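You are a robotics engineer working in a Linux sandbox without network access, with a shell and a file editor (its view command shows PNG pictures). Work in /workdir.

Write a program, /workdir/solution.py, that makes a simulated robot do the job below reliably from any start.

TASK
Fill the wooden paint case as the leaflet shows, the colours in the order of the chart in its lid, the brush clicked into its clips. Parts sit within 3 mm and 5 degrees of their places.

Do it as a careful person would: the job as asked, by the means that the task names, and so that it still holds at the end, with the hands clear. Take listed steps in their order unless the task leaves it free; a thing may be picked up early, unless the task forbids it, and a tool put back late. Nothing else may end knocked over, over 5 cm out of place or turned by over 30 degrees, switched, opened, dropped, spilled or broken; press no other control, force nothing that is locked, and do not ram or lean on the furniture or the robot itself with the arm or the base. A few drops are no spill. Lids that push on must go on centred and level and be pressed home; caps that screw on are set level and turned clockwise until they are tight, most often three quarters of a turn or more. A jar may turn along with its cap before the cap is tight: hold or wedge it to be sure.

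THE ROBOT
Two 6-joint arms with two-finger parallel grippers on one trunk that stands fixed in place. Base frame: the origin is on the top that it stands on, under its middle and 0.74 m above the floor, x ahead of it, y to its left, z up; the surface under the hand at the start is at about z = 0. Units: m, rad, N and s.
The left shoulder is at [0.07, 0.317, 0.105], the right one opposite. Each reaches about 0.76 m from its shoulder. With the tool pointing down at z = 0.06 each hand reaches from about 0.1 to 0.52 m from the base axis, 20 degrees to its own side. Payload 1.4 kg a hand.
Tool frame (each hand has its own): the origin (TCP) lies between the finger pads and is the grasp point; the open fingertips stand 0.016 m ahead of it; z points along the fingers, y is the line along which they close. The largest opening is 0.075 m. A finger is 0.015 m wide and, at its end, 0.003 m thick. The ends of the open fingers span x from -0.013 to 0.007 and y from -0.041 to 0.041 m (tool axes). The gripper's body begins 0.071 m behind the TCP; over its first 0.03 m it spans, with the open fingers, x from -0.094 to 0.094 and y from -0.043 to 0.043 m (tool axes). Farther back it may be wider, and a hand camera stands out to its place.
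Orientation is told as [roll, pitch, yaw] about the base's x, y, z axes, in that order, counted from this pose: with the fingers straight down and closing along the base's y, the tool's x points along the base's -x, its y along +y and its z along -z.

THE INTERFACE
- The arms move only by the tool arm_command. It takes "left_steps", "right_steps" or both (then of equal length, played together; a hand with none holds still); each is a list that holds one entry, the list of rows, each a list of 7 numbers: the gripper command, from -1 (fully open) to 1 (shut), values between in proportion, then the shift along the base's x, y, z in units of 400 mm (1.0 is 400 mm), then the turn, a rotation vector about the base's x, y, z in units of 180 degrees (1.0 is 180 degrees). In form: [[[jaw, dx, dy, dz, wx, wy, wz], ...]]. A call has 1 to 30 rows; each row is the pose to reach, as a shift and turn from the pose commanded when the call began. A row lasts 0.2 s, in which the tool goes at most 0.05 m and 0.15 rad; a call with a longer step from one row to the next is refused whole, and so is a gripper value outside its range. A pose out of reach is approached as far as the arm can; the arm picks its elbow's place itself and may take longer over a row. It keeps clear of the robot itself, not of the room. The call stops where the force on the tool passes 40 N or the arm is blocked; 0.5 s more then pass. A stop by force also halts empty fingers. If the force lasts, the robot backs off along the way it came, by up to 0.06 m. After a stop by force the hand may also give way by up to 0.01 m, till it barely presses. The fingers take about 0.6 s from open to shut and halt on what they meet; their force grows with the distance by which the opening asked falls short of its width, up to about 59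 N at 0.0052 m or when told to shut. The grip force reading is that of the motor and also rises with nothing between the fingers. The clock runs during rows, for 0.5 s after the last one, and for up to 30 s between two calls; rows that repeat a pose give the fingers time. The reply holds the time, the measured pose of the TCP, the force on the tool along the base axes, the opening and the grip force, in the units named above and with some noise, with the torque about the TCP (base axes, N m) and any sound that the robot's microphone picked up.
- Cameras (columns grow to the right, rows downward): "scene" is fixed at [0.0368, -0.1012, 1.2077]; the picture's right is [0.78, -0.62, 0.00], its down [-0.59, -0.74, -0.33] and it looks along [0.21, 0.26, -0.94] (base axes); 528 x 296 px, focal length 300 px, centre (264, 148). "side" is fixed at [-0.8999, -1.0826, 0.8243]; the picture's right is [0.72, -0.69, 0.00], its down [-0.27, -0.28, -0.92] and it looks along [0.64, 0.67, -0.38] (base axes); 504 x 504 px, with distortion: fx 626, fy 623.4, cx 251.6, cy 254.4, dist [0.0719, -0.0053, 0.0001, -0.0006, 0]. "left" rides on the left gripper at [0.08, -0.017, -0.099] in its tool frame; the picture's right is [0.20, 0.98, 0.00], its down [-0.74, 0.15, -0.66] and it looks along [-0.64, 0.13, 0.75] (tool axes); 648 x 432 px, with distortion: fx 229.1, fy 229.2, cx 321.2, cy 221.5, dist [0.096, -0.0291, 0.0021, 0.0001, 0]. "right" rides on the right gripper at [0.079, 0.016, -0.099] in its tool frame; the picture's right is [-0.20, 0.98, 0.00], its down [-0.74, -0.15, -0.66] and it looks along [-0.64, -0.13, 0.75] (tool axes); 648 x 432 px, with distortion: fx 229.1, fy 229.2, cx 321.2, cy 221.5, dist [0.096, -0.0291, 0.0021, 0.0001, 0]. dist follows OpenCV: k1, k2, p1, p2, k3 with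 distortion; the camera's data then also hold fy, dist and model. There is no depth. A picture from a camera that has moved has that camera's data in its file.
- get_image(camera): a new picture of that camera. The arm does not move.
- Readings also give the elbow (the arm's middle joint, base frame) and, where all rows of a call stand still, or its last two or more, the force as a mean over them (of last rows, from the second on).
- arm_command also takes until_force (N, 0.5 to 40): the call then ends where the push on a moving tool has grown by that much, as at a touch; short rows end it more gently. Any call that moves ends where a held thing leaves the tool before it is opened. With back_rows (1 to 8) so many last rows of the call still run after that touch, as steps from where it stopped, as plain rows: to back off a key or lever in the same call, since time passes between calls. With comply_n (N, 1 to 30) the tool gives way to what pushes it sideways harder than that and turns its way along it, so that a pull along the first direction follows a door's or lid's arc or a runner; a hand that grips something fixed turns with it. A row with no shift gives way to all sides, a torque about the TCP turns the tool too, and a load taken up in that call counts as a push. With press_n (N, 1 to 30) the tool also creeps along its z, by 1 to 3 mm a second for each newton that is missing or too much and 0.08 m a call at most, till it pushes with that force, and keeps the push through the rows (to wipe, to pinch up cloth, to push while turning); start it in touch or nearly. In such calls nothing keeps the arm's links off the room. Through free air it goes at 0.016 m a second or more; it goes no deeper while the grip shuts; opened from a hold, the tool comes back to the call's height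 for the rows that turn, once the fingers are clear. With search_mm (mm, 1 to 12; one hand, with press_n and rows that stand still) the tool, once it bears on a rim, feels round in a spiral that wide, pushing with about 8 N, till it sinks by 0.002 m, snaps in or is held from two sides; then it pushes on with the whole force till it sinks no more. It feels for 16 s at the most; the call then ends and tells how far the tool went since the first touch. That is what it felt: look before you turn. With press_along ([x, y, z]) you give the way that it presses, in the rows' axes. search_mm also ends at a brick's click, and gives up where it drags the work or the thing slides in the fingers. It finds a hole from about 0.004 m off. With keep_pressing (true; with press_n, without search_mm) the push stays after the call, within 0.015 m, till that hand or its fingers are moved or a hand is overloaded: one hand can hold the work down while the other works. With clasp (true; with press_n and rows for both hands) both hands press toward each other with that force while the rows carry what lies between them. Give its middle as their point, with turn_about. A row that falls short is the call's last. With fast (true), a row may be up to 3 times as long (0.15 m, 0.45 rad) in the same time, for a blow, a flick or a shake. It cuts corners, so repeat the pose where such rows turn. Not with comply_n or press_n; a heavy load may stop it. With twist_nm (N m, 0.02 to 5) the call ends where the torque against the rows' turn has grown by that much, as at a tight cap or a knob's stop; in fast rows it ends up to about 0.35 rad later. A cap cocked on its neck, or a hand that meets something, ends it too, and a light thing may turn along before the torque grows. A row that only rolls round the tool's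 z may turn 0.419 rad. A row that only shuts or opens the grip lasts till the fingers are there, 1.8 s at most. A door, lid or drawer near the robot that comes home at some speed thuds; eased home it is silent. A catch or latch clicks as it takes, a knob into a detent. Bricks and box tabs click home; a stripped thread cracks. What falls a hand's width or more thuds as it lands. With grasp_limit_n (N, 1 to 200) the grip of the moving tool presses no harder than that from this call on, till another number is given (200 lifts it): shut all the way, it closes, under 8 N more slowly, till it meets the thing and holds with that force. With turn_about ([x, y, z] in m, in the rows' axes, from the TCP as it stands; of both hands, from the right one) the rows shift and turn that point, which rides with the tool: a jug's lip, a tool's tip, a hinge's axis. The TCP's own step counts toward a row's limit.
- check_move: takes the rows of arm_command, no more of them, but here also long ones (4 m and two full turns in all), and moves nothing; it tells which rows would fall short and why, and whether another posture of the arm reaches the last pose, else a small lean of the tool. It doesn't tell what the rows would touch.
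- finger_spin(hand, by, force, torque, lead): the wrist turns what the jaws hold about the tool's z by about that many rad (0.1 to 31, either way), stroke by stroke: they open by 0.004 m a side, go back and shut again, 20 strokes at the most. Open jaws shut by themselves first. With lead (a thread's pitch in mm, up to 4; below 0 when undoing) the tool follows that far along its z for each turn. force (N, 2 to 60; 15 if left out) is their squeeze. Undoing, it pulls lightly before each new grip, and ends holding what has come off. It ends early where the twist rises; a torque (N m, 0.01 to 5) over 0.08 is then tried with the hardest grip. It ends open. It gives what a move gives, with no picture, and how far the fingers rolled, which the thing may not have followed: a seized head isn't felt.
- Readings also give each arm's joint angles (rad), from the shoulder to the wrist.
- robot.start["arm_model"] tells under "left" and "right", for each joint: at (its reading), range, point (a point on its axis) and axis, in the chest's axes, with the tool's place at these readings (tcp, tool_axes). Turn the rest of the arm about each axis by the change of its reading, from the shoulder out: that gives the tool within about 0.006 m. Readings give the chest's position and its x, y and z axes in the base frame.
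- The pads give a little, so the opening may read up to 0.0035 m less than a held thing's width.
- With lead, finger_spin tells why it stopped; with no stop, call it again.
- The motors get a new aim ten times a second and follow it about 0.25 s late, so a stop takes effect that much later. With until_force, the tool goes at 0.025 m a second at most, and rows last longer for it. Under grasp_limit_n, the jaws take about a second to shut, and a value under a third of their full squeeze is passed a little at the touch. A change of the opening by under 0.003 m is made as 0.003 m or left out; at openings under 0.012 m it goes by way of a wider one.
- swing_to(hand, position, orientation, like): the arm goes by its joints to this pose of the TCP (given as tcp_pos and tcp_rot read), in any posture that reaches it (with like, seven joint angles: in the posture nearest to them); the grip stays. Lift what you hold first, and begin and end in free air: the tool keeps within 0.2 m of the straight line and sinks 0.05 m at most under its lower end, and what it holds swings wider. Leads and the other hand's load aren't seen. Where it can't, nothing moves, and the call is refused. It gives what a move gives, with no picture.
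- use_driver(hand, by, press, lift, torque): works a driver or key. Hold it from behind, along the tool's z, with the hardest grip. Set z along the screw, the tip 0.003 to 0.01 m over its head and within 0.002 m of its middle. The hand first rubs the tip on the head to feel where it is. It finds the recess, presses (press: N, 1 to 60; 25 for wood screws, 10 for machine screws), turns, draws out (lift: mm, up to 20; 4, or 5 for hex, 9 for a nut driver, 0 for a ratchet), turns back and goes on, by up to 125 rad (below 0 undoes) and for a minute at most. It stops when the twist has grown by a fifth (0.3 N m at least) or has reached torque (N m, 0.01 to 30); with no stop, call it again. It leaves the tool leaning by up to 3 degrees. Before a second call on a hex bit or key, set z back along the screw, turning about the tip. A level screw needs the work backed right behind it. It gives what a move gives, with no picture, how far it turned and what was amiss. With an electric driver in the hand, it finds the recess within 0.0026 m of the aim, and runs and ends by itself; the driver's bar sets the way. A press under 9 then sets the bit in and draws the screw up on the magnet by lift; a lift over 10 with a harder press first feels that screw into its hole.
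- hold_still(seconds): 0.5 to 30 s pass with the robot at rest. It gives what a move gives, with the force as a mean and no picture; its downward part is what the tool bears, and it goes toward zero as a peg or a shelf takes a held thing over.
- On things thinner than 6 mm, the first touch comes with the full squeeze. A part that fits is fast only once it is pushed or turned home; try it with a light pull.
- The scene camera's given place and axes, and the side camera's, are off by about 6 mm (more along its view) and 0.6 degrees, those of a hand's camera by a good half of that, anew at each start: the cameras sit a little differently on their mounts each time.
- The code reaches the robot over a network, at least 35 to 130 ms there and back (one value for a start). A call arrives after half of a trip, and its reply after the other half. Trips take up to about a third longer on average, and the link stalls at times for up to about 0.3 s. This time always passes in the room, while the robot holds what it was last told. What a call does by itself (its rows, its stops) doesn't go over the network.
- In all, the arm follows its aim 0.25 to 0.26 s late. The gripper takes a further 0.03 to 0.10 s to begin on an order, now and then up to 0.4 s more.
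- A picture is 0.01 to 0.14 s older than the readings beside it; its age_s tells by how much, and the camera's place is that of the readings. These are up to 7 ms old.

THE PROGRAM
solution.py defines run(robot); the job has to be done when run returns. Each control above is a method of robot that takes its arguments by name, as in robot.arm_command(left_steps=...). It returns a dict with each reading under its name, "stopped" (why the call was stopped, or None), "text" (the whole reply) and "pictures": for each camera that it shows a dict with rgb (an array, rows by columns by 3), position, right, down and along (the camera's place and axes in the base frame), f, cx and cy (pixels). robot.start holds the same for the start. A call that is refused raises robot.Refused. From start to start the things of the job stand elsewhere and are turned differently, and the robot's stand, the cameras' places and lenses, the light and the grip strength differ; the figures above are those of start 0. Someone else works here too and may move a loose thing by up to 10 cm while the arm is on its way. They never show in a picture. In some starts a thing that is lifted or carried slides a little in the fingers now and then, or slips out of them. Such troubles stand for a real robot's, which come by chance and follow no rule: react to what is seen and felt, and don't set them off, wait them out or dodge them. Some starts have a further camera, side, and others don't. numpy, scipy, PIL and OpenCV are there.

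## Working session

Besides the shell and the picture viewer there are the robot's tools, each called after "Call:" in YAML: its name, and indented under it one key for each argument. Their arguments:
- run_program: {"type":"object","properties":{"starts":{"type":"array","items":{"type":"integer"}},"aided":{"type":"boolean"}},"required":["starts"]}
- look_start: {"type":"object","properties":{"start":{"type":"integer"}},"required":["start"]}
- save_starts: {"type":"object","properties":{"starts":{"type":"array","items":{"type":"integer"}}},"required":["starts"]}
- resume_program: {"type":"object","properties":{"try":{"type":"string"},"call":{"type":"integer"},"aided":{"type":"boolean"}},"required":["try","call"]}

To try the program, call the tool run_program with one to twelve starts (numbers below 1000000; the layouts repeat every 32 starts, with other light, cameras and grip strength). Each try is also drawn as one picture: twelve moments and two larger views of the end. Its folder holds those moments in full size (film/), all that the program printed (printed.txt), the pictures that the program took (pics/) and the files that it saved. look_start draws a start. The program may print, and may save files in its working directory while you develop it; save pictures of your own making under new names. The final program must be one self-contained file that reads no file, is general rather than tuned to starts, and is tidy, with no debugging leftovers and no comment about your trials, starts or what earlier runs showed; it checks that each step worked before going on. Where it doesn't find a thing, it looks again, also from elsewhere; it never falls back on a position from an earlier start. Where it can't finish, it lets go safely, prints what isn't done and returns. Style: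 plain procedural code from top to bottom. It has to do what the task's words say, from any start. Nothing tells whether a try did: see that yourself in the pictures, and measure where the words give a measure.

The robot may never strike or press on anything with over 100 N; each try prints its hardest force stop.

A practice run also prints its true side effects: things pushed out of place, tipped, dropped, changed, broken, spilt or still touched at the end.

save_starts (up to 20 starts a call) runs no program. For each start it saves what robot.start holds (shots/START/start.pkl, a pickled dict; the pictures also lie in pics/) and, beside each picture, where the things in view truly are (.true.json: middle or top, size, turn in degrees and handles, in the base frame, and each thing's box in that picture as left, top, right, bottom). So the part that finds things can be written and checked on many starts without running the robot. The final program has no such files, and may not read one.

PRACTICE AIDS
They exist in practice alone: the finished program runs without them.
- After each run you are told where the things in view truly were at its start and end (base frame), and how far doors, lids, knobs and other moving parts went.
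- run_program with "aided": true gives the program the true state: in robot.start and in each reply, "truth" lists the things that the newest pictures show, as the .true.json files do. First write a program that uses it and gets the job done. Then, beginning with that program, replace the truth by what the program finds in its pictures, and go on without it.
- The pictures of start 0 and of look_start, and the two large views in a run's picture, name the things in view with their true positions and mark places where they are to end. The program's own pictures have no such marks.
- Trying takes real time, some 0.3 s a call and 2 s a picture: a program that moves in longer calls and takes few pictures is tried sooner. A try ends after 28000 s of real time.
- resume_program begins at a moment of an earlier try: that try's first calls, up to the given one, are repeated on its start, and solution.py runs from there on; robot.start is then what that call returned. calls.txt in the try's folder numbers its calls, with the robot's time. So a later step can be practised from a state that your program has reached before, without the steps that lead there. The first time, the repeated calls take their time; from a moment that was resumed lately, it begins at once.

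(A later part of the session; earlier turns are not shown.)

```bash
cd /workdir && cat src/h_survey.py src/i_plan.py
```

```text
# ---------------------------------------------------------------- looking over the table

CELLS = grid(np.arange(.02, .8, .035), np.arange(-.84, .85, .035), [.01])


def look(arm):
    return as_view(world.robot.get_image(camera=arm.name)['pictures'][arm.name], arm)


def measure(view, thing, pose, spread):
    """Fit a thing that is thought to be at this pose; None if too little of it is in sight."""
    edges = edges_of(thing.kind, inv(view.pose) @ pose, thing.fallen)
    for home in [SEATS[pan.name].home for pan in contents() if pan.kind == 'pan' and thing.kind == 'insert']:
        covered = (np.abs(edges[:, :2] - home[:2, 3]) < [.014, .02]).all(1)
        edges = np.vstack([edges[~covered], moved_edges(home, edges_of('pan', inv(view.pose) @ pose @ home)[::3])])
    seen = in_sight(view, apply(pose, edges[:, :3]), standing(skip=[thing.name]) + placed(thing.kind, pose))
    if seen.sum() < 16:
        return None
    fit = fit_edges(view, inv(view.pose) @ pose, edges[seen], spread)
    fit.view, fit.share, fit.place = view, seen.mean(), view.pose @ fit.pose
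    return fit


def missing():
    return [thing for thing in world.things.values() if thing.pose is None and thing.kind in SUPPORT and not thing.fallen]


def find_thing(thing, views):
    """Search for a thing by its colours, and make sure of it by its edges."""
    for height in (.017, .004) if thing.kind == 'brush' else (0,):
        pose, score = search(thing, views, shift(0, 0, height))
        if score < .75:
            continue
        if thing.kind == 'leaflet':
            return pose
        nearest = sorted(views, key=lambda view: norm((view.pose - pose)[:3, 3]))[:7]
        fits = [measure(view, thing, pose, spread_of(4, 1.5, .5, 4)) for view in nearest]
        fits = [fit for fit in fits if fit and fit.share > .3 and fit.support > SUPPORT[thing.kind]]
        if fits:
            return level(max(fits, key=lambda fit: fit.share * fit.support).place, height)
    return None


def find_pans(views):
    """Give the colours that are missing to the pans that stand where nothing is known to be."""
    pans = [pan for view in views for pan in view.pans if abs((view.pose @ pan.seen)[2, 3]) < .009]
    pans.sort(key=lambda pan: norm(pan.seen[:3, 3]) / pan.support)
    groups = []
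    for pan in pans:
        pose = level(pan.view.pose @ pan.seen)
        near = [group for group in groups if norm((group.pose - pose)[:2, 3]) < .022]
        if near:
            near[0].misfits.append(pan.misfit)
        elif vacant(pose[None], None)[0]:
            groups.append(Bag(pose=pose, misfits=[pan.misfit]))
    wanted = [k for k, name in enumerate(CHART) if world.things[name].pose is None and not world.things[name].fallen]
    if groups and wanted:
        misfit = np.array([np.median(group.misfits, 0) for group in groups])
        cost = (misfit - .8 * misfit.min(1, keepdims=True) + [[1 / len(group.misfits)] for group in groups])[:, wanted]
        for i, j in zip(*linear_sum_assignment(np.minimum(cost, 4))):
            if cost[i, j] < 4:
                world.things[list(CHART)[wanted[j]]].pose = groups[i].pose


def identify(views):
    for view in views:
        if not hasattr(view, 'pans'):
            view.pans = loose_pans(view)
    for thing in missing():
        pose = None if thing.kind == 'pan' else find_thing(thing, views)
        if pose is not None:
            thing.pose = pose if thing.last is None else thing.last
            set_pose(thing, pose)
            if thing.kind == 'brush' and pose[2, 3] > .01:
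                world.things['rest'].pose = level(pose)
    find_pans(views)


def look_further(arms, views, weights):
    """Take one more picture, of the wanted part of the table that these views show worst."""
    if views:
        weights = weights * (1 - .7 * sight_quality(np.array([v.pose for v in views]), CELLS, tall_blocks())).prod(0)
    outlooks = [outlook for arm in arms for outlook in best_outlooks(arm, CELLS, weights)]
    for _, arm, q in sorted(outlooks, key=lambda outlook: -outlook[0]):
        try:
            travel(arm, q, None if arm.held else FULL_OPEN)
        except Trouble:
            continue
        views.append(look(arm))
        return


def within_reach(arms):
    """Weights for the table's cells: things lie mostly in front of the arms."""
    distance = np.min([norm(CELLS - arm.base[:3, 3]) for arm in arms], 0)
    on_table = (CELLS[:, :2] @ WALL_NORMALS < world.table_reach).all(1)
    return on_table * np.clip((.74 - distance) / .2, 0, 1) * np.clip((.82 - np.abs(CELLS[:, 1])) / .3, 0, 1)


def calibrate_on_colours():
    """First calibration: the fingers show how each camera sits, and pans of one colour are the same pan."""
    for view in world.views:
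        fit = fit_edges(view, inv(true_mount(view.arm)), finger_edges(view.width), spread_of(3, 3, .25, .25))
        if fit.support > .6:
            world.sightings.append(Bag(**vars(fit), view=view, body=None))
    world.leniency = 3e4
    calibrate(3)
    for view in world.views:
        view.mask = open_area(view)
        view.pans = loose_pans(view)
    for k in range(len(CHART)):
        pans = [pan for view in world.views for pan in view.pans if pan.misfit.argmin() == k]
        if len(pans) > 1:
            poses = np.array([pan.view.pose @ pan.seen for pan in pans])
            apart = norm(poses[:, None, :2, 3] - poses[:, :2, 3])
            middle = np.minimum(apart, .08).sum(1).argmin()
            body = Bag(pose=level(poses[middle]), error=np.zeros(6))
            for pan, pose, distance in zip(pans, poses, apart[middle]):
                if distance < .08:
                    seen = pan.seen @ spin(2, np.pi * (np.cos(heading(pose) - heading(body.pose)) < 0))
                    fit = fit_edges(pan.view, seen, edges_of('pan', seen), spread_of(1, 6, 3, 3))
                    world.sightings.append(Bag(**vars(fit), view=pan.view, body=body))
    world.leniency = 3e4
    calibrate(12)


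def contents():
    return [thing for thing in world.things.values() if thing.done]


def set_pose(thing, pose):
    """The case and what sits in it move as one."""
    group = [world.things['case']] + contents()
    change = pose @ inv(thing.pose)
    for other in group if any(thing is member for member in group) else [thing]:
        other.pose = change @ other.pose


def lose(thing):
    thing.last = thing.last if thing.pose is None else thing.pose
    thing.pose, thing.body, thing.done = None, None, False


def add_sightings(view, spread):
    """Note where this view shows the things that stand on the table; returns those that should be in it but are not."""
    gone = []
    for thing in world.things.values():
        if thing.kind in SUPPORT and thing.pose is not None and not thing.done and not thing.held:
            far = norm((view.pose - thing.pose)[:3, 3])
            if thing.body is None and thing.kind in ('case', 'insert', 'pan') and abs(thing.pose[2, 3]) < .004:
                thing.body = Bag(pose=level(thing.pose), error=np.zeros(6))
            fit = far < .55 and measure(view, thing, thing.body.pose if thing.body else thing.pose, spread)
            if fit and thing.body and fit.support > .6 and fit.share > .3:
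                world.sightings.append(Bag(**vars(fit), body=thing.body))
            elif fit and fit.support < .7 * SUPPORT[thing.kind] and fit.share > .7 and far < .26:
                gone.append(thing)
    return gone


def recalibrate(rounds):
    calibrate(rounds)
    for thing in world.things.values():
        if thing.body:
            set_pose(thing, thing.body.pose)


def calibrate_on_things():
    """Second calibration, on every thing that has been found in every picture that shows it."""
    world.sightings, world.leniency = [s for s in world.sightings if not s.body], 300
    for thing in world.things.values():
        thing.body = None
    for view in world.views:
        add_sightings(view, spread_of(2, 2, .7, 2))
    recalibrate(6)


def learn_from(view):
    """Refine the calibration on a picture taken at work, and notice things that have been moved."""
    for thing in world.things.values():
        if thing.body and norm((thing.pose - thing.body.pose)[:2, 3]) > .005:
            thing.body = None
    for old in world.views:
        old.rgb = old.mask = old.labels = None
    world.views.append(view)
    gone = add_sightings(view, spread_of(3, 3, .7, 2))
    if len(world.views) > 60:
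        old = world.views.pop(30)
        world.sightings = [s for s in world.sightings if s.view is not old]
    world.leniency = 100
    recalibrate(3)
    view.pose = true_tool(view.arm, view.q) @ true_mount(view.arm)
    for thing in gone:
        lose(thing)
    if gone:
        identify([view])


def survey():
    """Calibrate the arms and find all things."""
    for arm in world.arms:
        views = []
        for _ in range(9):
            look_further([arm], views, within_reach([arm]) * (CELLS[:, 1] * arm.side > -.2))
            world.views += views[-1:]
    calibrate_on_colours()
    for view in world.views:
        extend_table(view)
    leaflet = world.things['leaflet']
    for attempt in range(10):
        for name in CHART:
            world.things[name].pose = None
        identify(world.views)
        if leaflet.pose is None:
            leaflet.pose = find_thing(leaflet, world.views)
        world.surveyed = world.things['case'].pose is not None and (leaflet.pose is not None or attempt > 3)
        calibrate_on_things()
        if world.surveyed and not missing():
            break
        look_further(world.arms, world.views, within_reach(world.arms))


def around(pose, radius=.1):
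    return np.exp(-(norm(CELLS - pose[:3, 3]) / radius) ** 2)


# ---------------------------------------------------------------- planning how a part gets to its place

HOVER = .035
PICK_GAP, PLACE_GAP, SLACK = .008, .002, .002
CASE_PLAY = .042  # how far the case may end from where it stood
LIFTS = np.array([0, .01, .022, HOVER])
HOME, AGAINST, DIPPED, READY, ABOVE = range(5)


def seat(kind, parent, place, leads, tilt, dip, ready, turn=0):
    """The ways into a place in the parent (mm, degrees), each as the poses from HOME to ABOVE and one for drawing back.

    The places have hardly any play. So a part comes down short of its place with its leading end
    tilted in, slides on until that end meets the wall, and levels out along that wall.
    """
    stages = np.array([[.5, 0, 0], [1.5, dip, 1], [-3, dip, 1], [-3, ready, 1], [-3, HOVER / MM, 1], [0, 25, 0]])
    stages = shift(stages[:, 0] * MM * (tilt > 0), 0, stages[:, 1] * MM) @ spin(1, stages[:, 2] * tilt * DEG)
    home = flat(place[0] * MM, place[1] * MM, 0, place[2] * MM)
    return Bag(parent=parent, home=home @ spin(2, turn * DEG), leads=np.repeat(leads, len(TURNS[kind])) * DEG,
               paths=np.array([home @ spin(2, lead * DEG) @ stages @ spin(2, (turn - lead) * DEG) @ same
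                               for lead in leads for same in TURNS[kind]]))


SEATS = {'insert': seat('insert', 'case', (-32.3, 0, 6.5), [180], 1, 12, 25),
         **{name: seat('pan', 'insert', (x, y, 4), (90, 270), 8, 3.7, 12) for name, (x, y) in zip(CHART, WELLS)},
         'first dipper': seat('dipper', 'case', (110, 46, 7.6), (0, 90, 180, 270), 11, 11.3, 19),
         'second dipper': seat('dipper', 'case', (110, -2, 7.6), (0, 90, 180, 270), 11, 11.3, 19),
         'eraser': seat('eraser', 'case', (110, -50, 7.6), (0, 180), 8, 9.4, 18),
         'brush': seat('brush', 'insert', (0, 0, 28), [0], 0, 6, 11, turn=180)}


def strain(arm, tools, widths, blocks, slack=0.):
    """Cost of each series of tool poses: it rises near obstacles and joint limits, and is infinite beyond them."""
    widths = np.broadcast_to(widths, tools.shape[:-3])
    cost = np.zeros(widths.shape)
    for stage in np.moveaxis(tools, -3, 0):
        live = np.isfinite(cost)
        q = readings_for(arm, stage[live])
        room, margin = clearance(arm, q, widths[live], blocks), np.minimum(q - LOWER, UPPER - q).min(-1)
        here = 3 * np.exp(-np.maximum(room, -slack) / .002) + 3 * np.exp(-np.abs(margin) / .04) + np.abs(q[:, 4])
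        cost[live] = np.maximum(cost[live], np.where((room > -slack) & (margin > .02 * (not slack)), here, np.inf))
    return cost


def ways_out(tools):
    """Straight up, or back along the fingers."""
    return np.stack([np.broadcast_to([0., 0., 1.], tools.shape[:-2] + (3,)), -tools[..., :3, 2]])


def pick_costs(arm, thing, poses, grips, blocks):
    """Costs of picking the part up, by way out, pose, turn and grip; and the tool poses."""
    tools = poses[:, None, None] @ TURNS[thing.kind][:, None] @ grips['pose']
    series = along(ways_out(tools)[..., None, :], LIFTS[:, None]) @ tools[..., None, :, :]
    return strain(arm, series, grips['width'] + PICK_GAP, blocks) + grips['cost'], tools


def put_costs(arm, paths, grips, blocks, slack=0.):
    """Costs of following each path with each grip."""
    return strain(arm, paths[:, None] @ grips['pose'][:, None], grips['width'] + PLACE_GAP, blocks, slack)


def seat_paths(thing):
    place = SEATS[thing.name]
    return world.things[place.parent].pose @ place.paths


def seat_costs(arm, thing):
    return put_costs(arm, seat_paths(thing), GRIPS[thing.kind], obstacles(arm, [thing.name])).min(0)


def free_spots(thing):
    """Paths down to some free spots of the table, and what it costs to take the part on from each to its seat."""
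    reach = np.min([norm(CELLS - arm.base[:3, 3]) for arm in world.arms], 0)
    cells = RANDOM.permutation(CELLS[(reach > .17) & (reach < .45) & (CELLS[:, 0] > .12) & (np.abs(CELLS[:, 1]) < .5)])
    yaws = np.arange(0, {'dipper': 1, 'brush': 360}.get(thing.kind, 180), 30) * DEG
    poses = flat(cells[:, :1], cells[:, 1:2], yaws, .004 * (thing.kind == 'brush'))
    points = apply(poses, surface_points(thing.kind))
    blocks = standing([thing.name]) + [block((-160, 160), (-135, 0), (0, 30), pose=world.things['case'].pose)]
    room = distances(np.concatenate([points, 0 * points[..., :1]], -1), blocks)
    poses = poses.reshape(-1, 4, 4)[np.argsort(-room.ravel(), kind='stable')[:min((room > .012).sum(), 20 * len(yaws))]]
    onward = 40 + 100 * norm((poses - seat_paths(thing)[0, HOME])[:, :2, 3])
    for arm in world.arms:
        to_seat = seat_costs(arm, thing)
        useful = np.argsort(to_seat + GRIPS[thing.kind]['cost'])[:min(8, np.isfinite(to_seat).sum())]
        if len(useful) and len(poses):
            cost = pick_costs(arm, thing, poses, GRIPS[thing.kind][useful], obstacles(arm, [thing.name]))[0]
            onward = np.minimum(onward, (cost + to_seat[useful]).min((0, 2, 3)))
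    return shift(0, 0, LIFTS) @ poses[:, None], onward


def best_pick(thing, grips, later_costs):
    """The cheapest way to pick the part up, given what it costs to go on with each grip; None if there is none."""
    best = None
    for arm in world.arms:
        pose = settled(thing.pose)
        cost, tools = pick_costs(arm, thing, pose[None], grips, obstacles(arm, [thing.name]))
        for hold in thing.holds_tried:
            cost += 1.5 * np.exp(-((grips['pose'] - hold)[:, :3, :3] ** 2).sum((1, 2)) / .1)
        least = cost.min((0, 1, 2))
        useful = np.argsort(least)[:min(30, np.isfinite(least).sum())]
        if len(useful):
            cost = cost[..., useful] + later_costs(arm, useful)
            way, _, turn, k = np.unravel_index(cost.argmin(), cost.shape)
            if cost.min() < (best.cost if best else np.inf):
                tool = tools[0, turn, useful[k]]
                best = Bag(arm=arm, cost=cost.min(), hold=inv(pose) @ tool, grip=grips[useful[k]], way=ways_out(tool)[way])
    return best


def plan_pick(thing, direct=True):
    """Take the part straight to its seat if that is easy enough, or else to a spot where it can be gripped anew."""
    if thing.fallen:
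        pick = best_pick(thing, fallen_grips(thing), lambda arm, useful: 0)
        return pick and Bag(**vars(pick), spots=free_spots(thing))
    grips = GRIPS[thing.kind]
    pick = best_pick(thing, grips, lambda arm, useful: seat_costs(arm, thing)[useful]) if direct else None
    if pick:
        pick.spots = None
        if pick.cost < 7:
            return pick
    paths, onward = free_spots(thing)

    def by_spot(arm, useful):
        put = put_costs(arm, (paths[:, None] @ TURNS[thing.kind][:, None]).reshape(-1, len(LIFTS), 4, 4), grips[useful],
                        obstacles(arm, [thing.name]))
        return (put + np.repeat(onward, len(TURNS[thing.kind]))[:, None]).min(0, initial=np.inf) + 3

    detour = best_pick(thing, grips, by_spot)
    if not pick and not detour and thing.kind in SMALL:
        grips = rough_grips(thing.kind)
        detour = best_pick(thing, grips, by_spot)
    if detour and (not pick or detour.cost < pick.cost):
        pick, pick.spots = detour, (paths, onward)
    return pick
```

```bash
cd /workdir && cat dbg.py q0.py s14.py s15.py dig.sh t8.py mk.sh
```

```text
import pickle,time
np.set_printoptions(precision=1,suppress=True,linewidth=170,legacy='1.25')
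TRUE={};CALLS=[0];LOG=[];FITS=[];TAG=[''];LAST=[0];JL=[];SEEN=set()
CAP=[1150]
def say(*a):open('log.txt','a').write(' '.join(str(x) for x in a)+'\n')
class Enough(BaseException):pass
class Spy:
    def __init__(s,r):s.r=r;s.start=r.start;s.Refused=r.Refused;s.keep(r.start);s.clock=0
    def keep(s,rep):
        for t in rep.get('truth') or []:TRUE[t['name']]=t
    def __getattr__(s,n):
        def f(**k):
            if CALLS[0]>CAP[0]:raise Enough()
            rep=getattr(s.r,n)(**k);CALLS[0]+=1;s.keep(rep);s.clock=rep.get('clock',s.clock)
            odd=[l for l in rep.get('text','').split('\n') if n!='get_image' and not l.startswith(('left_','right_','clock','chest','left joints allow','right joints allow','stops so far')) and l.strip()]+[k for k in rep if k not in SEEN and not SEEN.add(k) and CALLS[0]>3 and k!='taken' and 'mean' not in k and 'allow' not in k]
            if rep.get('stopped') or odd:say('   !!',CALLS[0],str(rep.get('stopped'))[:70],str(odd)[:200])
            return rep
        return f
def tname(t):return {'case':'wooden paint case','insert':'white pan insert'}.get(t.name,t.name+' paint pan')
def tpose(t):
    x=TRUE.get(tname(t));return None if x is None else flat(*x['centre'][:2],x['yaw']*DEG,x['centre'][2]-{'case':.013,'insert':.0155,'pan':.008}[t.kind])
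def mmdeg(T):return twist(T)*np.r_[[1e3]*3,[1/DEG]*3]
def slim(v):
    w=Bag(**{k:x for k,x in vars(v).items() if k not in('pans','to_edge','edge_pixels')});w.hand=v.arm.name;w.arm=None
    w.rgb=cv2.imencode('.jpg',v.rgb.astype(np.uint8),[1,97,cv2.IMWRITE_JPEG_SAMPLING_FACTOR,cv2.IMWRITE_JPEG_SAMPLING_FACTOR_444])[1];w.mask=cv2.imencode('.png',v.mask)[1];w.labels=None;return w
def save(tag,pix=False):
    d=dict(vars(world));d['robot']=None;R=[(v,v.rgb,v.mask,v.labels) for v in world.views]
    for v,r,m,l in R:
        if pix and r is not None:v.rgb=r.astype(np.uint8)
        else:v.rgb=v.mask=v.labels=None
    pickle.dump((d,TRUE),open(tag+'.pkl','wb'))
    for v,r,m,l in R:v.rgb,v.mask,v.labels=r,m,l
def report():
    P=[(t,tpose(t)) for t in world.things.values() if t.pose is not None and tpose(t) is not None]
    if len(P)>3:
        A=np.array([T[:2,3] for t,T in P]);B=np.array([t.pose[:2,3] for t,T in P]);ok=norm(A-B)<.04
        a,b=(A-A[ok].mean(0))@[1,1j],(B-B[ok].mean(0))@[1,1j];ang=np.angle((b*a.conj())[ok].sum());e=np.abs(a*np.exp(1j*ang)-b)*1e3
        say('  err median',np.median(e).round(1),'bad',[(t.name,x.round(1)) for (t,T),x in zip(P,e) if x>2.5])
    say('  views',len(world.views),'missing',[t.name for t in world.things.values() if t.pose is None],'clock',world.robot.clock,'calls',CALLS[0],'cpu',round(time.process_time()),'MB',__import__('resource').getrusage(0).ru_maxrss//1024)
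def wrap(name):
    def deco(g):
        f=globals()[name];globals()[name]=lambda *a,**k:g(f,*a,**k)
    return deco
@wrap('measure')
def _(f,view,thing,pose,spread):
    r=f(view,thing,pose,spread)
    if TAG[0]:
        if LAST[0] is not view:LAST[0]=view;FITS.append((slim(view),TAG[0],CALLS[0],[]))
        FITS[-1][3].append((thing.name,thing.kind+'!'*bool(thing.fallen),inv(view.pose)@pose,r and r.pose,r and r.support,r and r.share));thing.dbg=r and (round(r.support,2),round(r.share,2))
    return r
@wrap('play')
def _(f,arm,*a,**k):
    r=f(arm,*a,**k);JL.append((CALLS[0],arm.name,arm.aim,arm.q,arm.force,np.array(r[arm.name+'_ft_torque']),arm.width));return r
def rel(t):
    H=world.things[SEATS[t.name].parent].pose@SEATS[t.name].home
    return min((mmdeg(inv(H)@t.pose@S) for S in TURNS[t.kind]),key=lambda x:norm(x[3:]))
def f1(x):return '['+' '.join('%.1f'%v for v in x)+']'
@wrap('look_at_load')
def _(f,arm):
    t=arm.held;old=t.gripped;v=f(arm);F=FITS[-1][3]
    say('   c%d load'%CALLS[0],[x[4] and round(x[4],2) for x in F[:2]],'SLID'*(old is not t.gripped),f1(mmdeg(t.in_hand@inv(old))),'w%.1f'%(arm.width*1e3),'F',f1(arm.force));return v
@wrap('locate')
def _(f,view,thing,*a):
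    old=thing.pose;r=f(view,thing,*a);h=view.arm.held
    say('   c%d loc'%CALLS[0],thing.name,getattr(thing,'dbg',0),f1(mmdeg(inv(old)@thing.pose)) if r else 'FAILED','rel '+f1(rel(h)) if h else '');return r
@wrap('lose')
def _(f,t):say('   LOST',t.name,getattr(t,'dbg',0));f(t)
@wrap('plan_pick')
def _(f,t,*a,**k):
    TAG[0]=t.name;t0=time.process_time();p=f(t,*a,**k)
    say(t.name,'call',CALLS[0],p and (p.arm.name,round(p.cost,1),'w',round(p.grip['width']*1e3),'lean',round(np.arcsin((t.pose@p.hold)[2,0])/DEG),'FALLEN'*bool(t.fallen),'via spot' if p.spots else ''),'%.1fs'%(time.process_time()-t0));return p
@wrap('off_seat')
def _(f,t,pose):
    r=f(t,pose)
    if t.held:say('   c%d IN'%CALLS[0],t.name,f1([r[0]*1e3,r[1]*1e3,r[2]/DEG]),'ok' if r[0]<.007 and r[1]<.0043 else 'MISSED')
    return r
@wrap('click_in')
def _(f,arm,tools):r=f(arm,tools);say('   c%d CLICK'%CALLS[0],r);return r
@wrap('put_in')
def _(f,arm):
    r=f(arm)
    if not r:say('   NO WAY IN')
    return r
@wrap('seek')
def _(f,t):say('   SEEK',t.name,CALLS[0]);TAG[0]='seek';f(t);say('   found',t.pose is not None)
@wrap('slide_case')
def _(f,goal):
    c=world.things['case'];say('SLIDE',CALLS[0],f1(mmdeg(inv(c.pose)@goal)),[t.name for t in in_the_way(goal)]);f(goal);say('   slid',f1(mmdeg(inv(goal)@c.pose)))
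@wrap('better_case_pose')
def _(f,t):t0=time.process_time();r=f(t);say('   better case pose',r is not None,'%.1fs'%(time.process_time()-t0));return r
@wrap('check_seat')
def _(f,view,t):
    f(view,t);par=world.things[SEATS[t.name].parent];F=[x for x in FITS[-1][3] if x[0]==t.name and x[3] is not None][-2:]
    say('   c%d seat'%CALLS[0],t.name,t.done,*['%.2f/%.2f %s'%(x[4],x[5],f1(mmdeg(inv(x[2])@x[3])[:5])) for x in F],
        'TRUE '+f1(mmdeg(inv(tpose(par)@SEATS[t.name].home)@tpose(t))[:3]) if tpose(t) is not None and tpose(par) is not None else '')
@wrap('survey')
def _(f):f();report();save('survey',True)
def print(*a):say('PRINT',CALLS[0],*a)
@wrap('run')
def _(f,robot):
    try:f(Spy(robot));report()
    except Enough:say('CAP');report()
    except Exception:
        import traceback;say('CRASH',traceback.format_exc())
    finally:finish();save('end')
def finish():
    pickle.dump(FITS,open('fits.pkl','wb'));pickle.dump(JL,open('joints.pkl','wb'));say('DONE',len(contents()),[n for n in SEATS if not world.things[n].done])
def truly(t):
    x=TRUE.get(tname(t));c=tpose(world.things['case'])
    return '' if x is None else 'true %s tilt %s in case frame %s'%(x['centre'],x.get('tilt'),f1(apply(inv(c),[x['centre']])[0]*1e3) if c is not None else '')
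@wrap('search_fallen')
def _(f,t,views):
    t0=time.process_time();P,sc=f(t,views);tag='fallen%d'%CALLS[0];save(tag);pickle.dump((t.name,[slim(v) for v in views],P,sc),open(tag+'v.pkl','wb'))
    say('   c%d FALLEN'%CALLS[0],t.name,round(sc,2),P is not None and (f1(P[:3,3]*1e3),'up',f1(P[2,:3])),'last',f1(t.last[:3,3]*1e3),truly(t),'%.1fs'%(time.process_time()-t0));return P,sc
@wrap('carry_on')
def _(f,t):
    if not any(a.held for a in world.arms):save('at%d'%CALLS[0])
    f(t)
@wrap('slide_in')
def _(f,arm,tools,lead):
    n=len(JL);f(arm,tools,lead);say('   pecks',[f1((true_tool(arm,j[3])-tools[DIPPED])[:3,3]*1e3) for j in JL[n:]])
@wrap('set_down')
def _(f,arm,spots):t=arm.held;f(arm,spots);say('   c%d DOWN'%CALLS[0],t.name,t.fallen,truly(t))
def resume(robot,f):
    d,T=pickle.load(open(f,'rb'));vars(world).update(d);TRUE.update(T);world.robot=Spy(robot)
    world.heard='';world.case_shift=getattr(world,'case_shift',np.zeros(3));note(robot.start)
from p0 import *
exec(open('dbg.py').read().split('def wrap')[0]);say=print
def replay(s):
    lay_out();st,log,r=pickle.load(open(f'runs/007_start{s}/log.pkl','rb'));setup(st);first_glance(Bag(start=st))
    for h,p,way,aim,q,tr in log:
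        a=world.arms[h=='right'];a.way=way;world.views.append(as_view(p,a))
    TRUE.clear()
    for f in glob.glob(f'shots/{s}/pics/*.true.json'):
        for t in json.load(open(f))['things']:TRUE[t['name']]=t
    calibrate_on_colours()
    for v in world.views:extend_table(v)
    identify(world.views);world.robot=Bag(clock=0);calibrate_on_things()
def crop(v,pose,kind,half=40,k=3,txt='',more=()):
    c=project(v,pose[None,:3,3]+[0,0,.01])[0];c=np.int32(np.clip(c,half,np.array([648,432])-half))
    im=u8(cv2.resize(np.float32(v.rgb[c[1]-half:c[1]+half,c[0]-half:c[0]+half]),None,fx=k,fy=k,interpolation=cv2.INTER_CUBIC))
    for P,kd,col in [(pose,kind,(0,255,0))]+[(P,kd,(255,0,255)) for P,kd in more]:
      if kd:
        for u in (project(v,apply(P,edges_of(kd,inv(v.pose)@P)[:,:3]))-c+half+.5)*k-.5:
            if np.abs(u).max()<2000:cv2.circle(im,tuple(np.int32(u*16)),10,col,-1,cv2.LINE_AA,4)
    cv2.putText(im,txt,(2,12),0,.42,(0,255,255),1);return im
def best_views(pose,n,but=None):
    q=sight_quality(np.array([v.pose for v in world.views]),pose[None,:3,3]+[0,0,.03],tall_blocks(but))[:,0];return [world.views[k] for k in np.argsort(-q)[:n]]
def restore(f):
    d,T=pickle.load(open(f,'rb'));vars(world).update(d);TRUE.clear();TRUE.update(T);world.robot=Bag(clock=0)
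    for v in world.views:v.rgb=None if v.rgb is None else np.float32(v.rgb)
    for a in world.arms:a.caution=getattr(a,'caution',0)
    for t in world.things.values():vars(t).update({k:x for k,x in dict(last=None,body=None,held=False,fallen=False,holds_tried=[]).items() if not hasattr(t,k)})
def fits(run,calls=None):
    F=pickle.load(open(f'runs/{run}/fits.pkl','rb'))
    F=[e for e in F if calls is None or e[2] in calls]
    for v,*_ in F:v.rgb=np.float32(cv2.imdecode(v.rgb,1));v.mask=cv2.imdecode(v.mask,0)
    return F
def draw(e,box=None,k=2,over=True):
    v,tag,c,F=e;x0,y0,x1,y1=box or (0,0,648,300)
    im=u8(cv2.resize(np.float32(v.rgb[y0:y1,x0:x1]),None,fx=k,fy=k,interpolation=cv2.INTER_CUBIC))
    for n,kd,g,P,s,sh in F if over else []:
        if P is not None:
            for u in (pixels(v,apply(P,edges_of(kd.strip('!'),P,'!' in kd)[:,:3]))-[x0,y0]+.5)*k-.5:
                if np.abs(u).max()<3000:cv2.circle(im,tuple(np.int32(u*16)),10,(0,255,0) if s>SUPPORT[kd.strip('!')] else (0,0,255),-1,cv2.LINE_AA,4)
    cv2.putText(im,f'{tag} c{c} '+' '.join(f'{n[:3]} {s:.2f}' for n,kd,g,P,s,sh in F if s is not None),(2,12),0,.45,(0,255,255),1);return im
def show(ims,cols):cv2.imwrite('v/a.png',mont(ims,cols))
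def misses(view,T,edges,reach=2.):
    offsets,strength,slope=edge_profiles(view,T,edges,reach+.5)
    peaks=(strength[:,1:-1]>=strength[:,:-2])&(strength[:,1:-1]>strength[:,2:])
    k=(peaks*np.minimum(strength[:,1:-1],40)*np.exp(-(offsets[1:-1]/reach)**2)).argmax(1)
    a,b,c=(strength[np.arange(len(k)),k+j] for j in range(3))
    miss=offsets[k+1]+.25*np.clip((a-c)/np.minimum(a-2*b+c,-1e-6),-1,1);found=peaks[np.arange(len(k)),k]&(b>4)
    return miss,found*np.minimum(b/15,1),slope,b
def tune(items,model,p,sd,rounds=8):
    # items: [view,T_cam,blocks,spread]; model(p,eye)->edges (same rows for all p)
    p=np.array(p,float)
    for r in range(rounds):
        H=np.diag(np.array(sd,float)**-2.);g=np.zeros(len(p));tot=[]
        for it in items:
            v,T,bl,sp=it;eye=inv(T)[:3,3];E=model(p,eye);ok=in_sight(v,apply(v.pose@T,E[:,:3]),bl)
            if ok.sum()<16:continue
            E=E[ok];m,w,S,_=misses(v,T,E,3 if r<2 else 2);w=w/(1+(m/(1.2 if r<3 else .6))**2)**2
            Jp=np.array([((model(p+1e-3*e,eye)[ok,:3]-E[:,:3])*S[:,:3]).sum(1)/1e-3 for e in np.eye(len(p))]).T
            A=np.c_[S,E[:,9]];W=inv(sp);P0=np.zeros((7,7));P0[:6,:6]=W.T@W*.16;P0[6,6]=2
            AA=A.T@(A*w[:,None])+P0;AJ=A.T@(Jp*w[:,None]);Am=A.T@(w*m)
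            H+=Jp.T@(Jp*w[:,None])-AJ.T@np.linalg.solve(AA,AJ);g+=Jp.T@(w*m)-AJ.T@np.linalg.solve(AA,Am);it.append((AA,AJ,Am));tot.append(np.median(np.abs(m[w>.05])))
        d=np.linalg.solve(H,g);p+=d
        for it in items:
            if len(it)>4:AA,AJ,Am=it.pop();it[1]=it[1]@motion(np.linalg.solve(AA,Am-AJ@d)[:6])
    print('p',np.round(p,2).tolist(),'sd',np.round(.3*np.sqrt(np.diag(inv(H))),2).tolist(),'miss',np.round(np.mean(tot),3),len(tot));return p
from s5 import *
def zoom(run,c,name,k=4,half=(60,45),over=True,which=-1):
    e=[e for e in fits(run,(c,)) if any(x[0]==name for x in e[3])][-1];F=[x for x in e[3] if x[0]==name];P=F[which][3] if F[which][3] is not None else F[which][2]
    u=np.int32(np.clip(pixels(e[0],apply(P,[[0,0,.01]]))[0],half,np.array([648,432])-half))
    return draw((e[0],run[9:]+name,c,[F[which]]),(u[0]-half[0],u[1]-half[1],u[0]+half[0],u[1]+half[1]),k,over)
if __name__=='__main__':
    L=open('runs/019_start6/log.txt').read();cs=[int(x) for x in re.findall(r'c(\d+) seat white',L)]+[int(x) for x in re.findall(r'c(\d+) IN white',L)]
    show([zoom('019_start0',244,'pink',over=False),zoom('019_start0',244,'pink'),zoom('019_start0',395,'green',over=False),zoom('019_start0',395,'green')]+[zoom('019_start6',cs[0],'white',over=False),zoom('019_start6',cs[0],'white'),zoom('019_start7',528,'white',over=False),zoom('019_start7',528,'white')],4)
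from s14 import *
ims=[]
for s in (0,2,3,5,7,9):
    run=f'019_start{s}';name=None
    for l in open(f'runs/{run}/log.txt'):
        m=re.match(r"(\w+( dipper)?) call (\d+) \('(\w+)', ([\d.]+), 'w', (\d+), 'lean', (-?\d+)",l)
        if m:name,w,lean=m[1],int(m[6]),int(m[7])
        if ' SLID ' in l:
            print(s,name,w,lean,l.strip().split(' F ')[0].replace(' load','').replace(' SLID',''))
            c=int(re.search(r'c(\d+)',l)[1])
            if len(ims)<24 and name in CHART:ims.append(zoom(run,c,name,k=2,half=(58,40),which=1))
show(ims,8)
#!/bin/bash
# ./dig.sh RUN starts... : the unusual lines of the logs
r=$1; shift
for s in "$@"; do f=runs/${r}_start$s/log.txt; echo "== $s: $(grep -c ' IN ' $f) ins, $(grep -c MISSED $f) missed, $(grep -c SLID\  $f) slid, $(grep -c 'via spot' $f) via; $(tail -1 $f)"
grep -E "PRINT|!!|LOST|SLIDE|slid |CRASH|CAP|NO WAY|CLICK|FALLEN|seat [a-z ]+ False|missing \['" $f | grep -v "heard: snap" | sed -E 's/^ +//; s/ TRUE.*//' | cut -c1-${W:-110} | head -${N:-14}; done

DROPTEST={19: [-0.2344, 0.4145, 1.5182], 4: [0.5859, -0.3339, 1.5259], 22: [0.2899, -0.2689, 1.2099]}
MODE=[None];DROPPED=set()
PLAN={'orange':'table','red':'table','pink':'table','first dipper':'table','second dipper':'table','eraser':'table','green':'case','gold':'case'}
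ORDER=['insert','yellow','orange','red','pink','first dipper','second dipper','eraser','green','gold']
@wrap('wake_up')
def _(f,robot):
    for s,p in DROPTEST.items():
        if norm(np.array(p)-robot.start['pictures']['scene']['position'])<.001:MODE[0]=s;say('DROPTEST',s)
    if MODE[0]:
        keep={n:SEATS[n] for n in ORDER};SEATS.clear();SEATS.update(keep);CAP[0]=1250
    f(robot)
@wrap('put_in')
def _(f,arm):
    t=arm.held
    if MODE[0] and t.name in PLAN and t.name not in DROPPED:
        DROPPED.add(t.name);R=np.random.default_rng(MODE[0]*100+len(DROPPED))
        base=tool_now(arm) if PLAN[t.name]=='table' else seat_paths(t)[held_costs(arm,seat_paths(t)).argmin(),ABOVE]@inv(t.in_hand)
        T=shift(*R.normal(size=(2,300))*.02,R.uniform(.0,.07,300))@base@spin(1,R.uniform(-1,1,300))
        q=readings_for(arm,T);ok=(room_for(arm)(q)>.008)&(tilt_of(T@t.in_hand)>(.5 if PLAN[t.name]=='table' else 0))
        if ok.any():
            travel(arm,q[ok][0]);say('DROP',t.name,CALLS[0],f1((tool_now(arm)@t.in_hand)[:3,3]*1e3));set_jaws(arm,arm.width+.015);arm.width=0
            raise Trouble('dropped on purpose')
    return f(arm)
#!/bin/bash
cd /workdir; cat src/[a-z]_*.py > lib.py; cat lib.py "$@" > solution.py; python3 -m pyflakes solution.py 2>/dev/null | head
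```

```bash
cd /workdir && cat s5.py p0.py | cut -c1-260 && time python3 s15.py | cut -c1-150
```

```text
from q0 import *
import sys,re
def at(run,c):
    n=max(int(re.findall(r'at(\d+)',f)[0]) for f in glob.glob(f'runs/{run}/at*.pkl') if int(re.findall(r'at(\d+)',f)[0])<=c);restore(f'runs/{run}/at{n}.pkl');return n
def closest(arm,q,w,skip):
    b,h,t=arm_balls(arm,q[None],np.array([w]));out=[]
    for nm,B in(('body',b[0]),('hand',h[0]),('tips',t[0])):
        for th in world.things.values():
            if th.pose is None or th.name in skip:continue
            for k,bl in enumerate(placed(th.kind,th.pose)):
                d=distances(B[:,None],[bl]);i=d.argmin()
                if d[i]<.006:out.append((round(d[i]*1e3,1),nm,th.name,k,(apply(inv(true_tool(arm,q)),B[i:i+1,:3])[0]*1e3).round().astype(int).tolist()))
    return sorted(out)[:3]
if __name__=='__main__':
    run='018_start1';JL=pickle.load(open(f'runs/{run}/joints.pkl','rb'))
    for name,cs in(('pink',(161,162,165,173,174,175)),('purple',(193,194,197,206,207))):
        at(run,cs[0])
        for j in JL:
            if j[0] in cs:
                arm=world.arms[j[1]=='right'];print(name,j[0],j[4],j[5]*100,closest(arm,j[3],j[6]+.001,[name]))
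    F=fits(run,(160,166,172,176,192,198,205,209))
    show([draw(e,(200,20,440,200),3,False) for e in F][::2]+[draw(e,(200,20,440,200),3,False) for e in F][1::2],4)
    cv2.imwrite('v/a.png',cv2.resize(cv2.imread('v/a.png'),None,fx=.6,fy=.6,interpolation=cv2.INTER_AREA))
from lib import *
import lib,pickle,json,glob,time
from mont import mont
np.set_printoptions(precision=2,suppress=True,linewidth=170)
COL='yellow orange red pink purple blue teal green gold beige brown grey black white'.split()
def truth(s):
    d={}
    for f in glob.glob(f'shots/{s%32}/pics/*.true.json'):
        for t in json.load(open(f))['things']: d[t['name']]=flat(*t['centre'][:2],t['yaw']*DEG)
    if s%32==0:d['orange paint pan']=flat(.489,.111,98*DEG)
    return d
def setup(st):
    world.arms=[];world.views=[];world.sightings=[];world.leniency=3e4
    for name,side in(('left',1),('right',-1)):
        mount=inv(read_tool(st,name))@camera_pose(st['pictures'][name])
        world.arms.append(Bag(name=name,side=side,base=shift(.06,.3*side,0),mount=mount,cal=np.zeros(30),way=0,q=np.zeros(6),width=.075,held=None))
def loadlog(f):
    st,log,r=pickle.load(open(f,'rb'));setup(st);V=[]
    for h,p,way,aim,q,tr in log:
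        a=world.arms[h=='right'];a.way=way;V.append(as_view(p,a))
    return st,V
def u8(a):return np.ascontiguousarray(a[...,::-1].clip(0,255).astype(np.uint8))
def tablecol(v):
    L=np.log(v.rgb[::4,::4]+5);m=(L[...,2]-L[...,0]>.08)&(np.abs(L[...,1]-(L[...,0]+L[...,2])/2)<.1)&(L[...,1]>4.1)&(v.mask[::4,::4]>0)
    return np.median(v.rgb[::4,::4][m],0),m.mean()
def loadcal(s):
    st,V=loadlog(f'runs/007_start{s}/log.pkl');c=pickle.load(open(f'runs/007_start{s}/cal.pkl','rb'))
    for a,x in zip(world.arms,c[-1]):a.cal=x
    for v,(p,sl) in zip(V,c):v.pose=p;v.slip=sl;v.mask=open_area(v)
    return st,V,{k:c[-2]@T for k,T in truth(s).items()}
0 red 36 -40 c157 [0.41, 0.69] [-0.7 -0.0 -0.9 0.4 12.9 -0.3] w35.0
0 pink 36 -44 c253 [0.55, 0.79] [-4.2 -0.4 -6.9 1.1 -8.0 -0.1] w35.2
0 pink 36 -44 c256 [0.3, 0.7] [3.5 0.7 7.0 -0.4 18.6 0.3] w35.2
0 green 36 4 c420 [0.76, 1.0] [2.5 -0.0 -1.2 0.2 -15.6 -0.1] w35.2
0 gold 36 0 c442 [0.72, 0.88] [-0.9 -0.0 0.8 0.1 -6.4 -0.3] w35.0
0 white 36 -8 c610 [0.45, 0.66] [0.7 -0.0 -1.6 0.1 -15.8 -0.3] w35.0
0 white 36 -8 c622 [0.4, 0.65] [-2.1 -0.0 0.7 -0.5 19.4 0.1] w35.0
0 white 36 -8 c635 [0.55, 0.76] [3.5 0.0 -0.7 -0.0 -19.5 0.2] w35.0
0 white 36 -8 c640 [0.47, 0.74] [-2.2 0.0 0.4 0.4 21.5 -0.3] w35.0
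2 white 36 0 c493 [0.68, 0.87] [-4.0 -0.0 1.3 1.7 -5.6 -1.9] w35.1
2 white 36 0 c496 [0.69, 0.83] [3.2 -0.2 -0.7 1.8 -11.4 -3.1] w35.1
2 white 36 0 c510 [0.27, 0.44] [-2.6 -0.0 1.3 -0.8 22.1 0.4] w35.1
2 white 36 16 c524 [0.45, 0.7] [-1.2 0.0 1.3 0.1 6.8 0.2] w35.1
2 white 36 16 c530 [0.52, 0.75] [6.6 -0.0 -3.1 0.0 -12.6 -0.1] w35.1
2 white 36 16 c532 [0.52, 0.74] [1.5 -0.1 -10.3 1.3 8.5 -0.7] w35.1
2 white 36 16 c538 [0.59, 0.72] [2.2 -0.0 -7.2 1.7 -8.9 -2.7] w35.1
2 white 36 16 c553 [0.68, 0.83] [3.7 0.5 -5.6 1.7 -0.7 0.7] w35.5
2 white 36 16 c557 [0.49, 0.61] [0.1 -0.7 3.1 -2.8 -5.7 2.0] w35.5
3 orange 36 -48 c129 [0.69, 1.0] [-3.5 0.0 -2.8 -0.1 1.1 0.1] w34.9
3 orange 36 -48 c132 [0.34, 0.69] [2.4 -0.1 2.9 0.1 -0.7 0.3] w34.9
3 red 24 -48 c179 [0.65, 0.95] [2.2 0.2 -4.2 1.8 -10.3 0.7] w22.7
3 teal 41 12 c316 [0.18, 0.44] [5.9 -0.8 -3.1 2.8 6.0 -5.2] w35.3
3 teal 41 12 c318 [0.32, 0.75] [3.3 1.3 -2.5 4.9 5.1 -5.0] w35.3
3 white 36 0 c518 [0.6, 0.85] [9.1 0.6 -11.2 -0.7 -20.4 0.3] w35.3
3 white 36 -16 c605 [0.57, 0.73] [3.4 0.0 -2.2 -0.1 -27.1 0.1] w34.9
3 white 36 -16 c632 [0.51, 0.77] [-0.9 0.0 3.6 0.2 13.0 -0.3] w34.9
3 white 36 -16 c635 [0.32, 0.52] [-3.2 0.0 -0.7 0.0 14.7 -0.2] w34.9
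3 white 36 -16 c641 [0.55, 0.69] [5.7 0.0 -3.0 -0.1 -29.7 0.4] w34.9
3 white 36 -16 c662 [0.56, 0.74] [1.1 0.1 -1.7 -2.2 -9.7 3.1] w34.9
3 white 36 -16 c667 [0.31, 0.44] [-0.5 -0.0 0.8 1.5 -2.7 -2.7] w34.9
3 white 36 8 c683 [0.68, 0.9] [2.0 0.9 -2.3 -2.6 -11.1 1.8] w35.3
3 white 36 8 c685 [0.46, 0.67] [-1.2 0.1 2.8 2.0 13.3 -1.6] w35.3
5 yellow 36 -16 c95 [0.66, 0.79] [-1.7 -0.2 1.2 0.7 -8.4 -0.2] w35.1
5 teal 31 24 c250 [0.28, 0.44] [1.8 -1.0 0.9 3.0 -1.1 -5.0] w23.1
5 teal 31 24 c252 [0.47, 0.66] [-0.9 1.6 -0.1 1.5 3.0 -4.8] w23.1
5 beige 24 24 c345 [0.66, 0.83] [3.5 -0.4 -2.5 0.9 -9.2 0.7] w23.1
5 beige 24 24 c368 [0.69, 0.86] [-2.6 -0.0 2.9 -0.3 8.7 0.3] w23.1
7 teal 36 -24 c267 [0.66, 0.83] [0.7 -0.0 -0.3 0.2 -16.7 -0.3] w34.9
7 teal 36 -24 c271 [0.7, 0.97] [-1.3 -0.0 0.9 -0.2 16.1 0.2] w34.9
7 white 36 0 c478 [0.6, 0.8] [-0.7 0.7 -0.3 -2.0 -15.4 2.1] w35.2
7 white 36 0 c480 [0.38, 0.75] [-2.5 0.1 1.3 2.4 22.3 -1.6] w35.2
9 orange 24 -32 c152 [0.73, 0.86] [-0.6 0.3 -0.9 0.2 -8.4 0.1] w23.1
9 white 36 0 c661 [0.51, 0.69] [0.1 -0.1 -0.2 2.0 -10.1 -2.7] w35.1
9 white 36 0 c667 [0.46, 0.59] [-1.9 1.1 0.1 0.1 8.3 -1.1] w35.1
9 white 36 0 c684 [0.43, 0.67] [0.8 0.1 0.2 -1.1 -13.7 2.2] w35.1
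9 white 36 0 c713 [0.51, 0.67] [-2.5 -0.1 1.6 -1.5 20.9 1.0] w35.1
real	0m0.649s
user	0m0.752s
sys	0m0.076s
```

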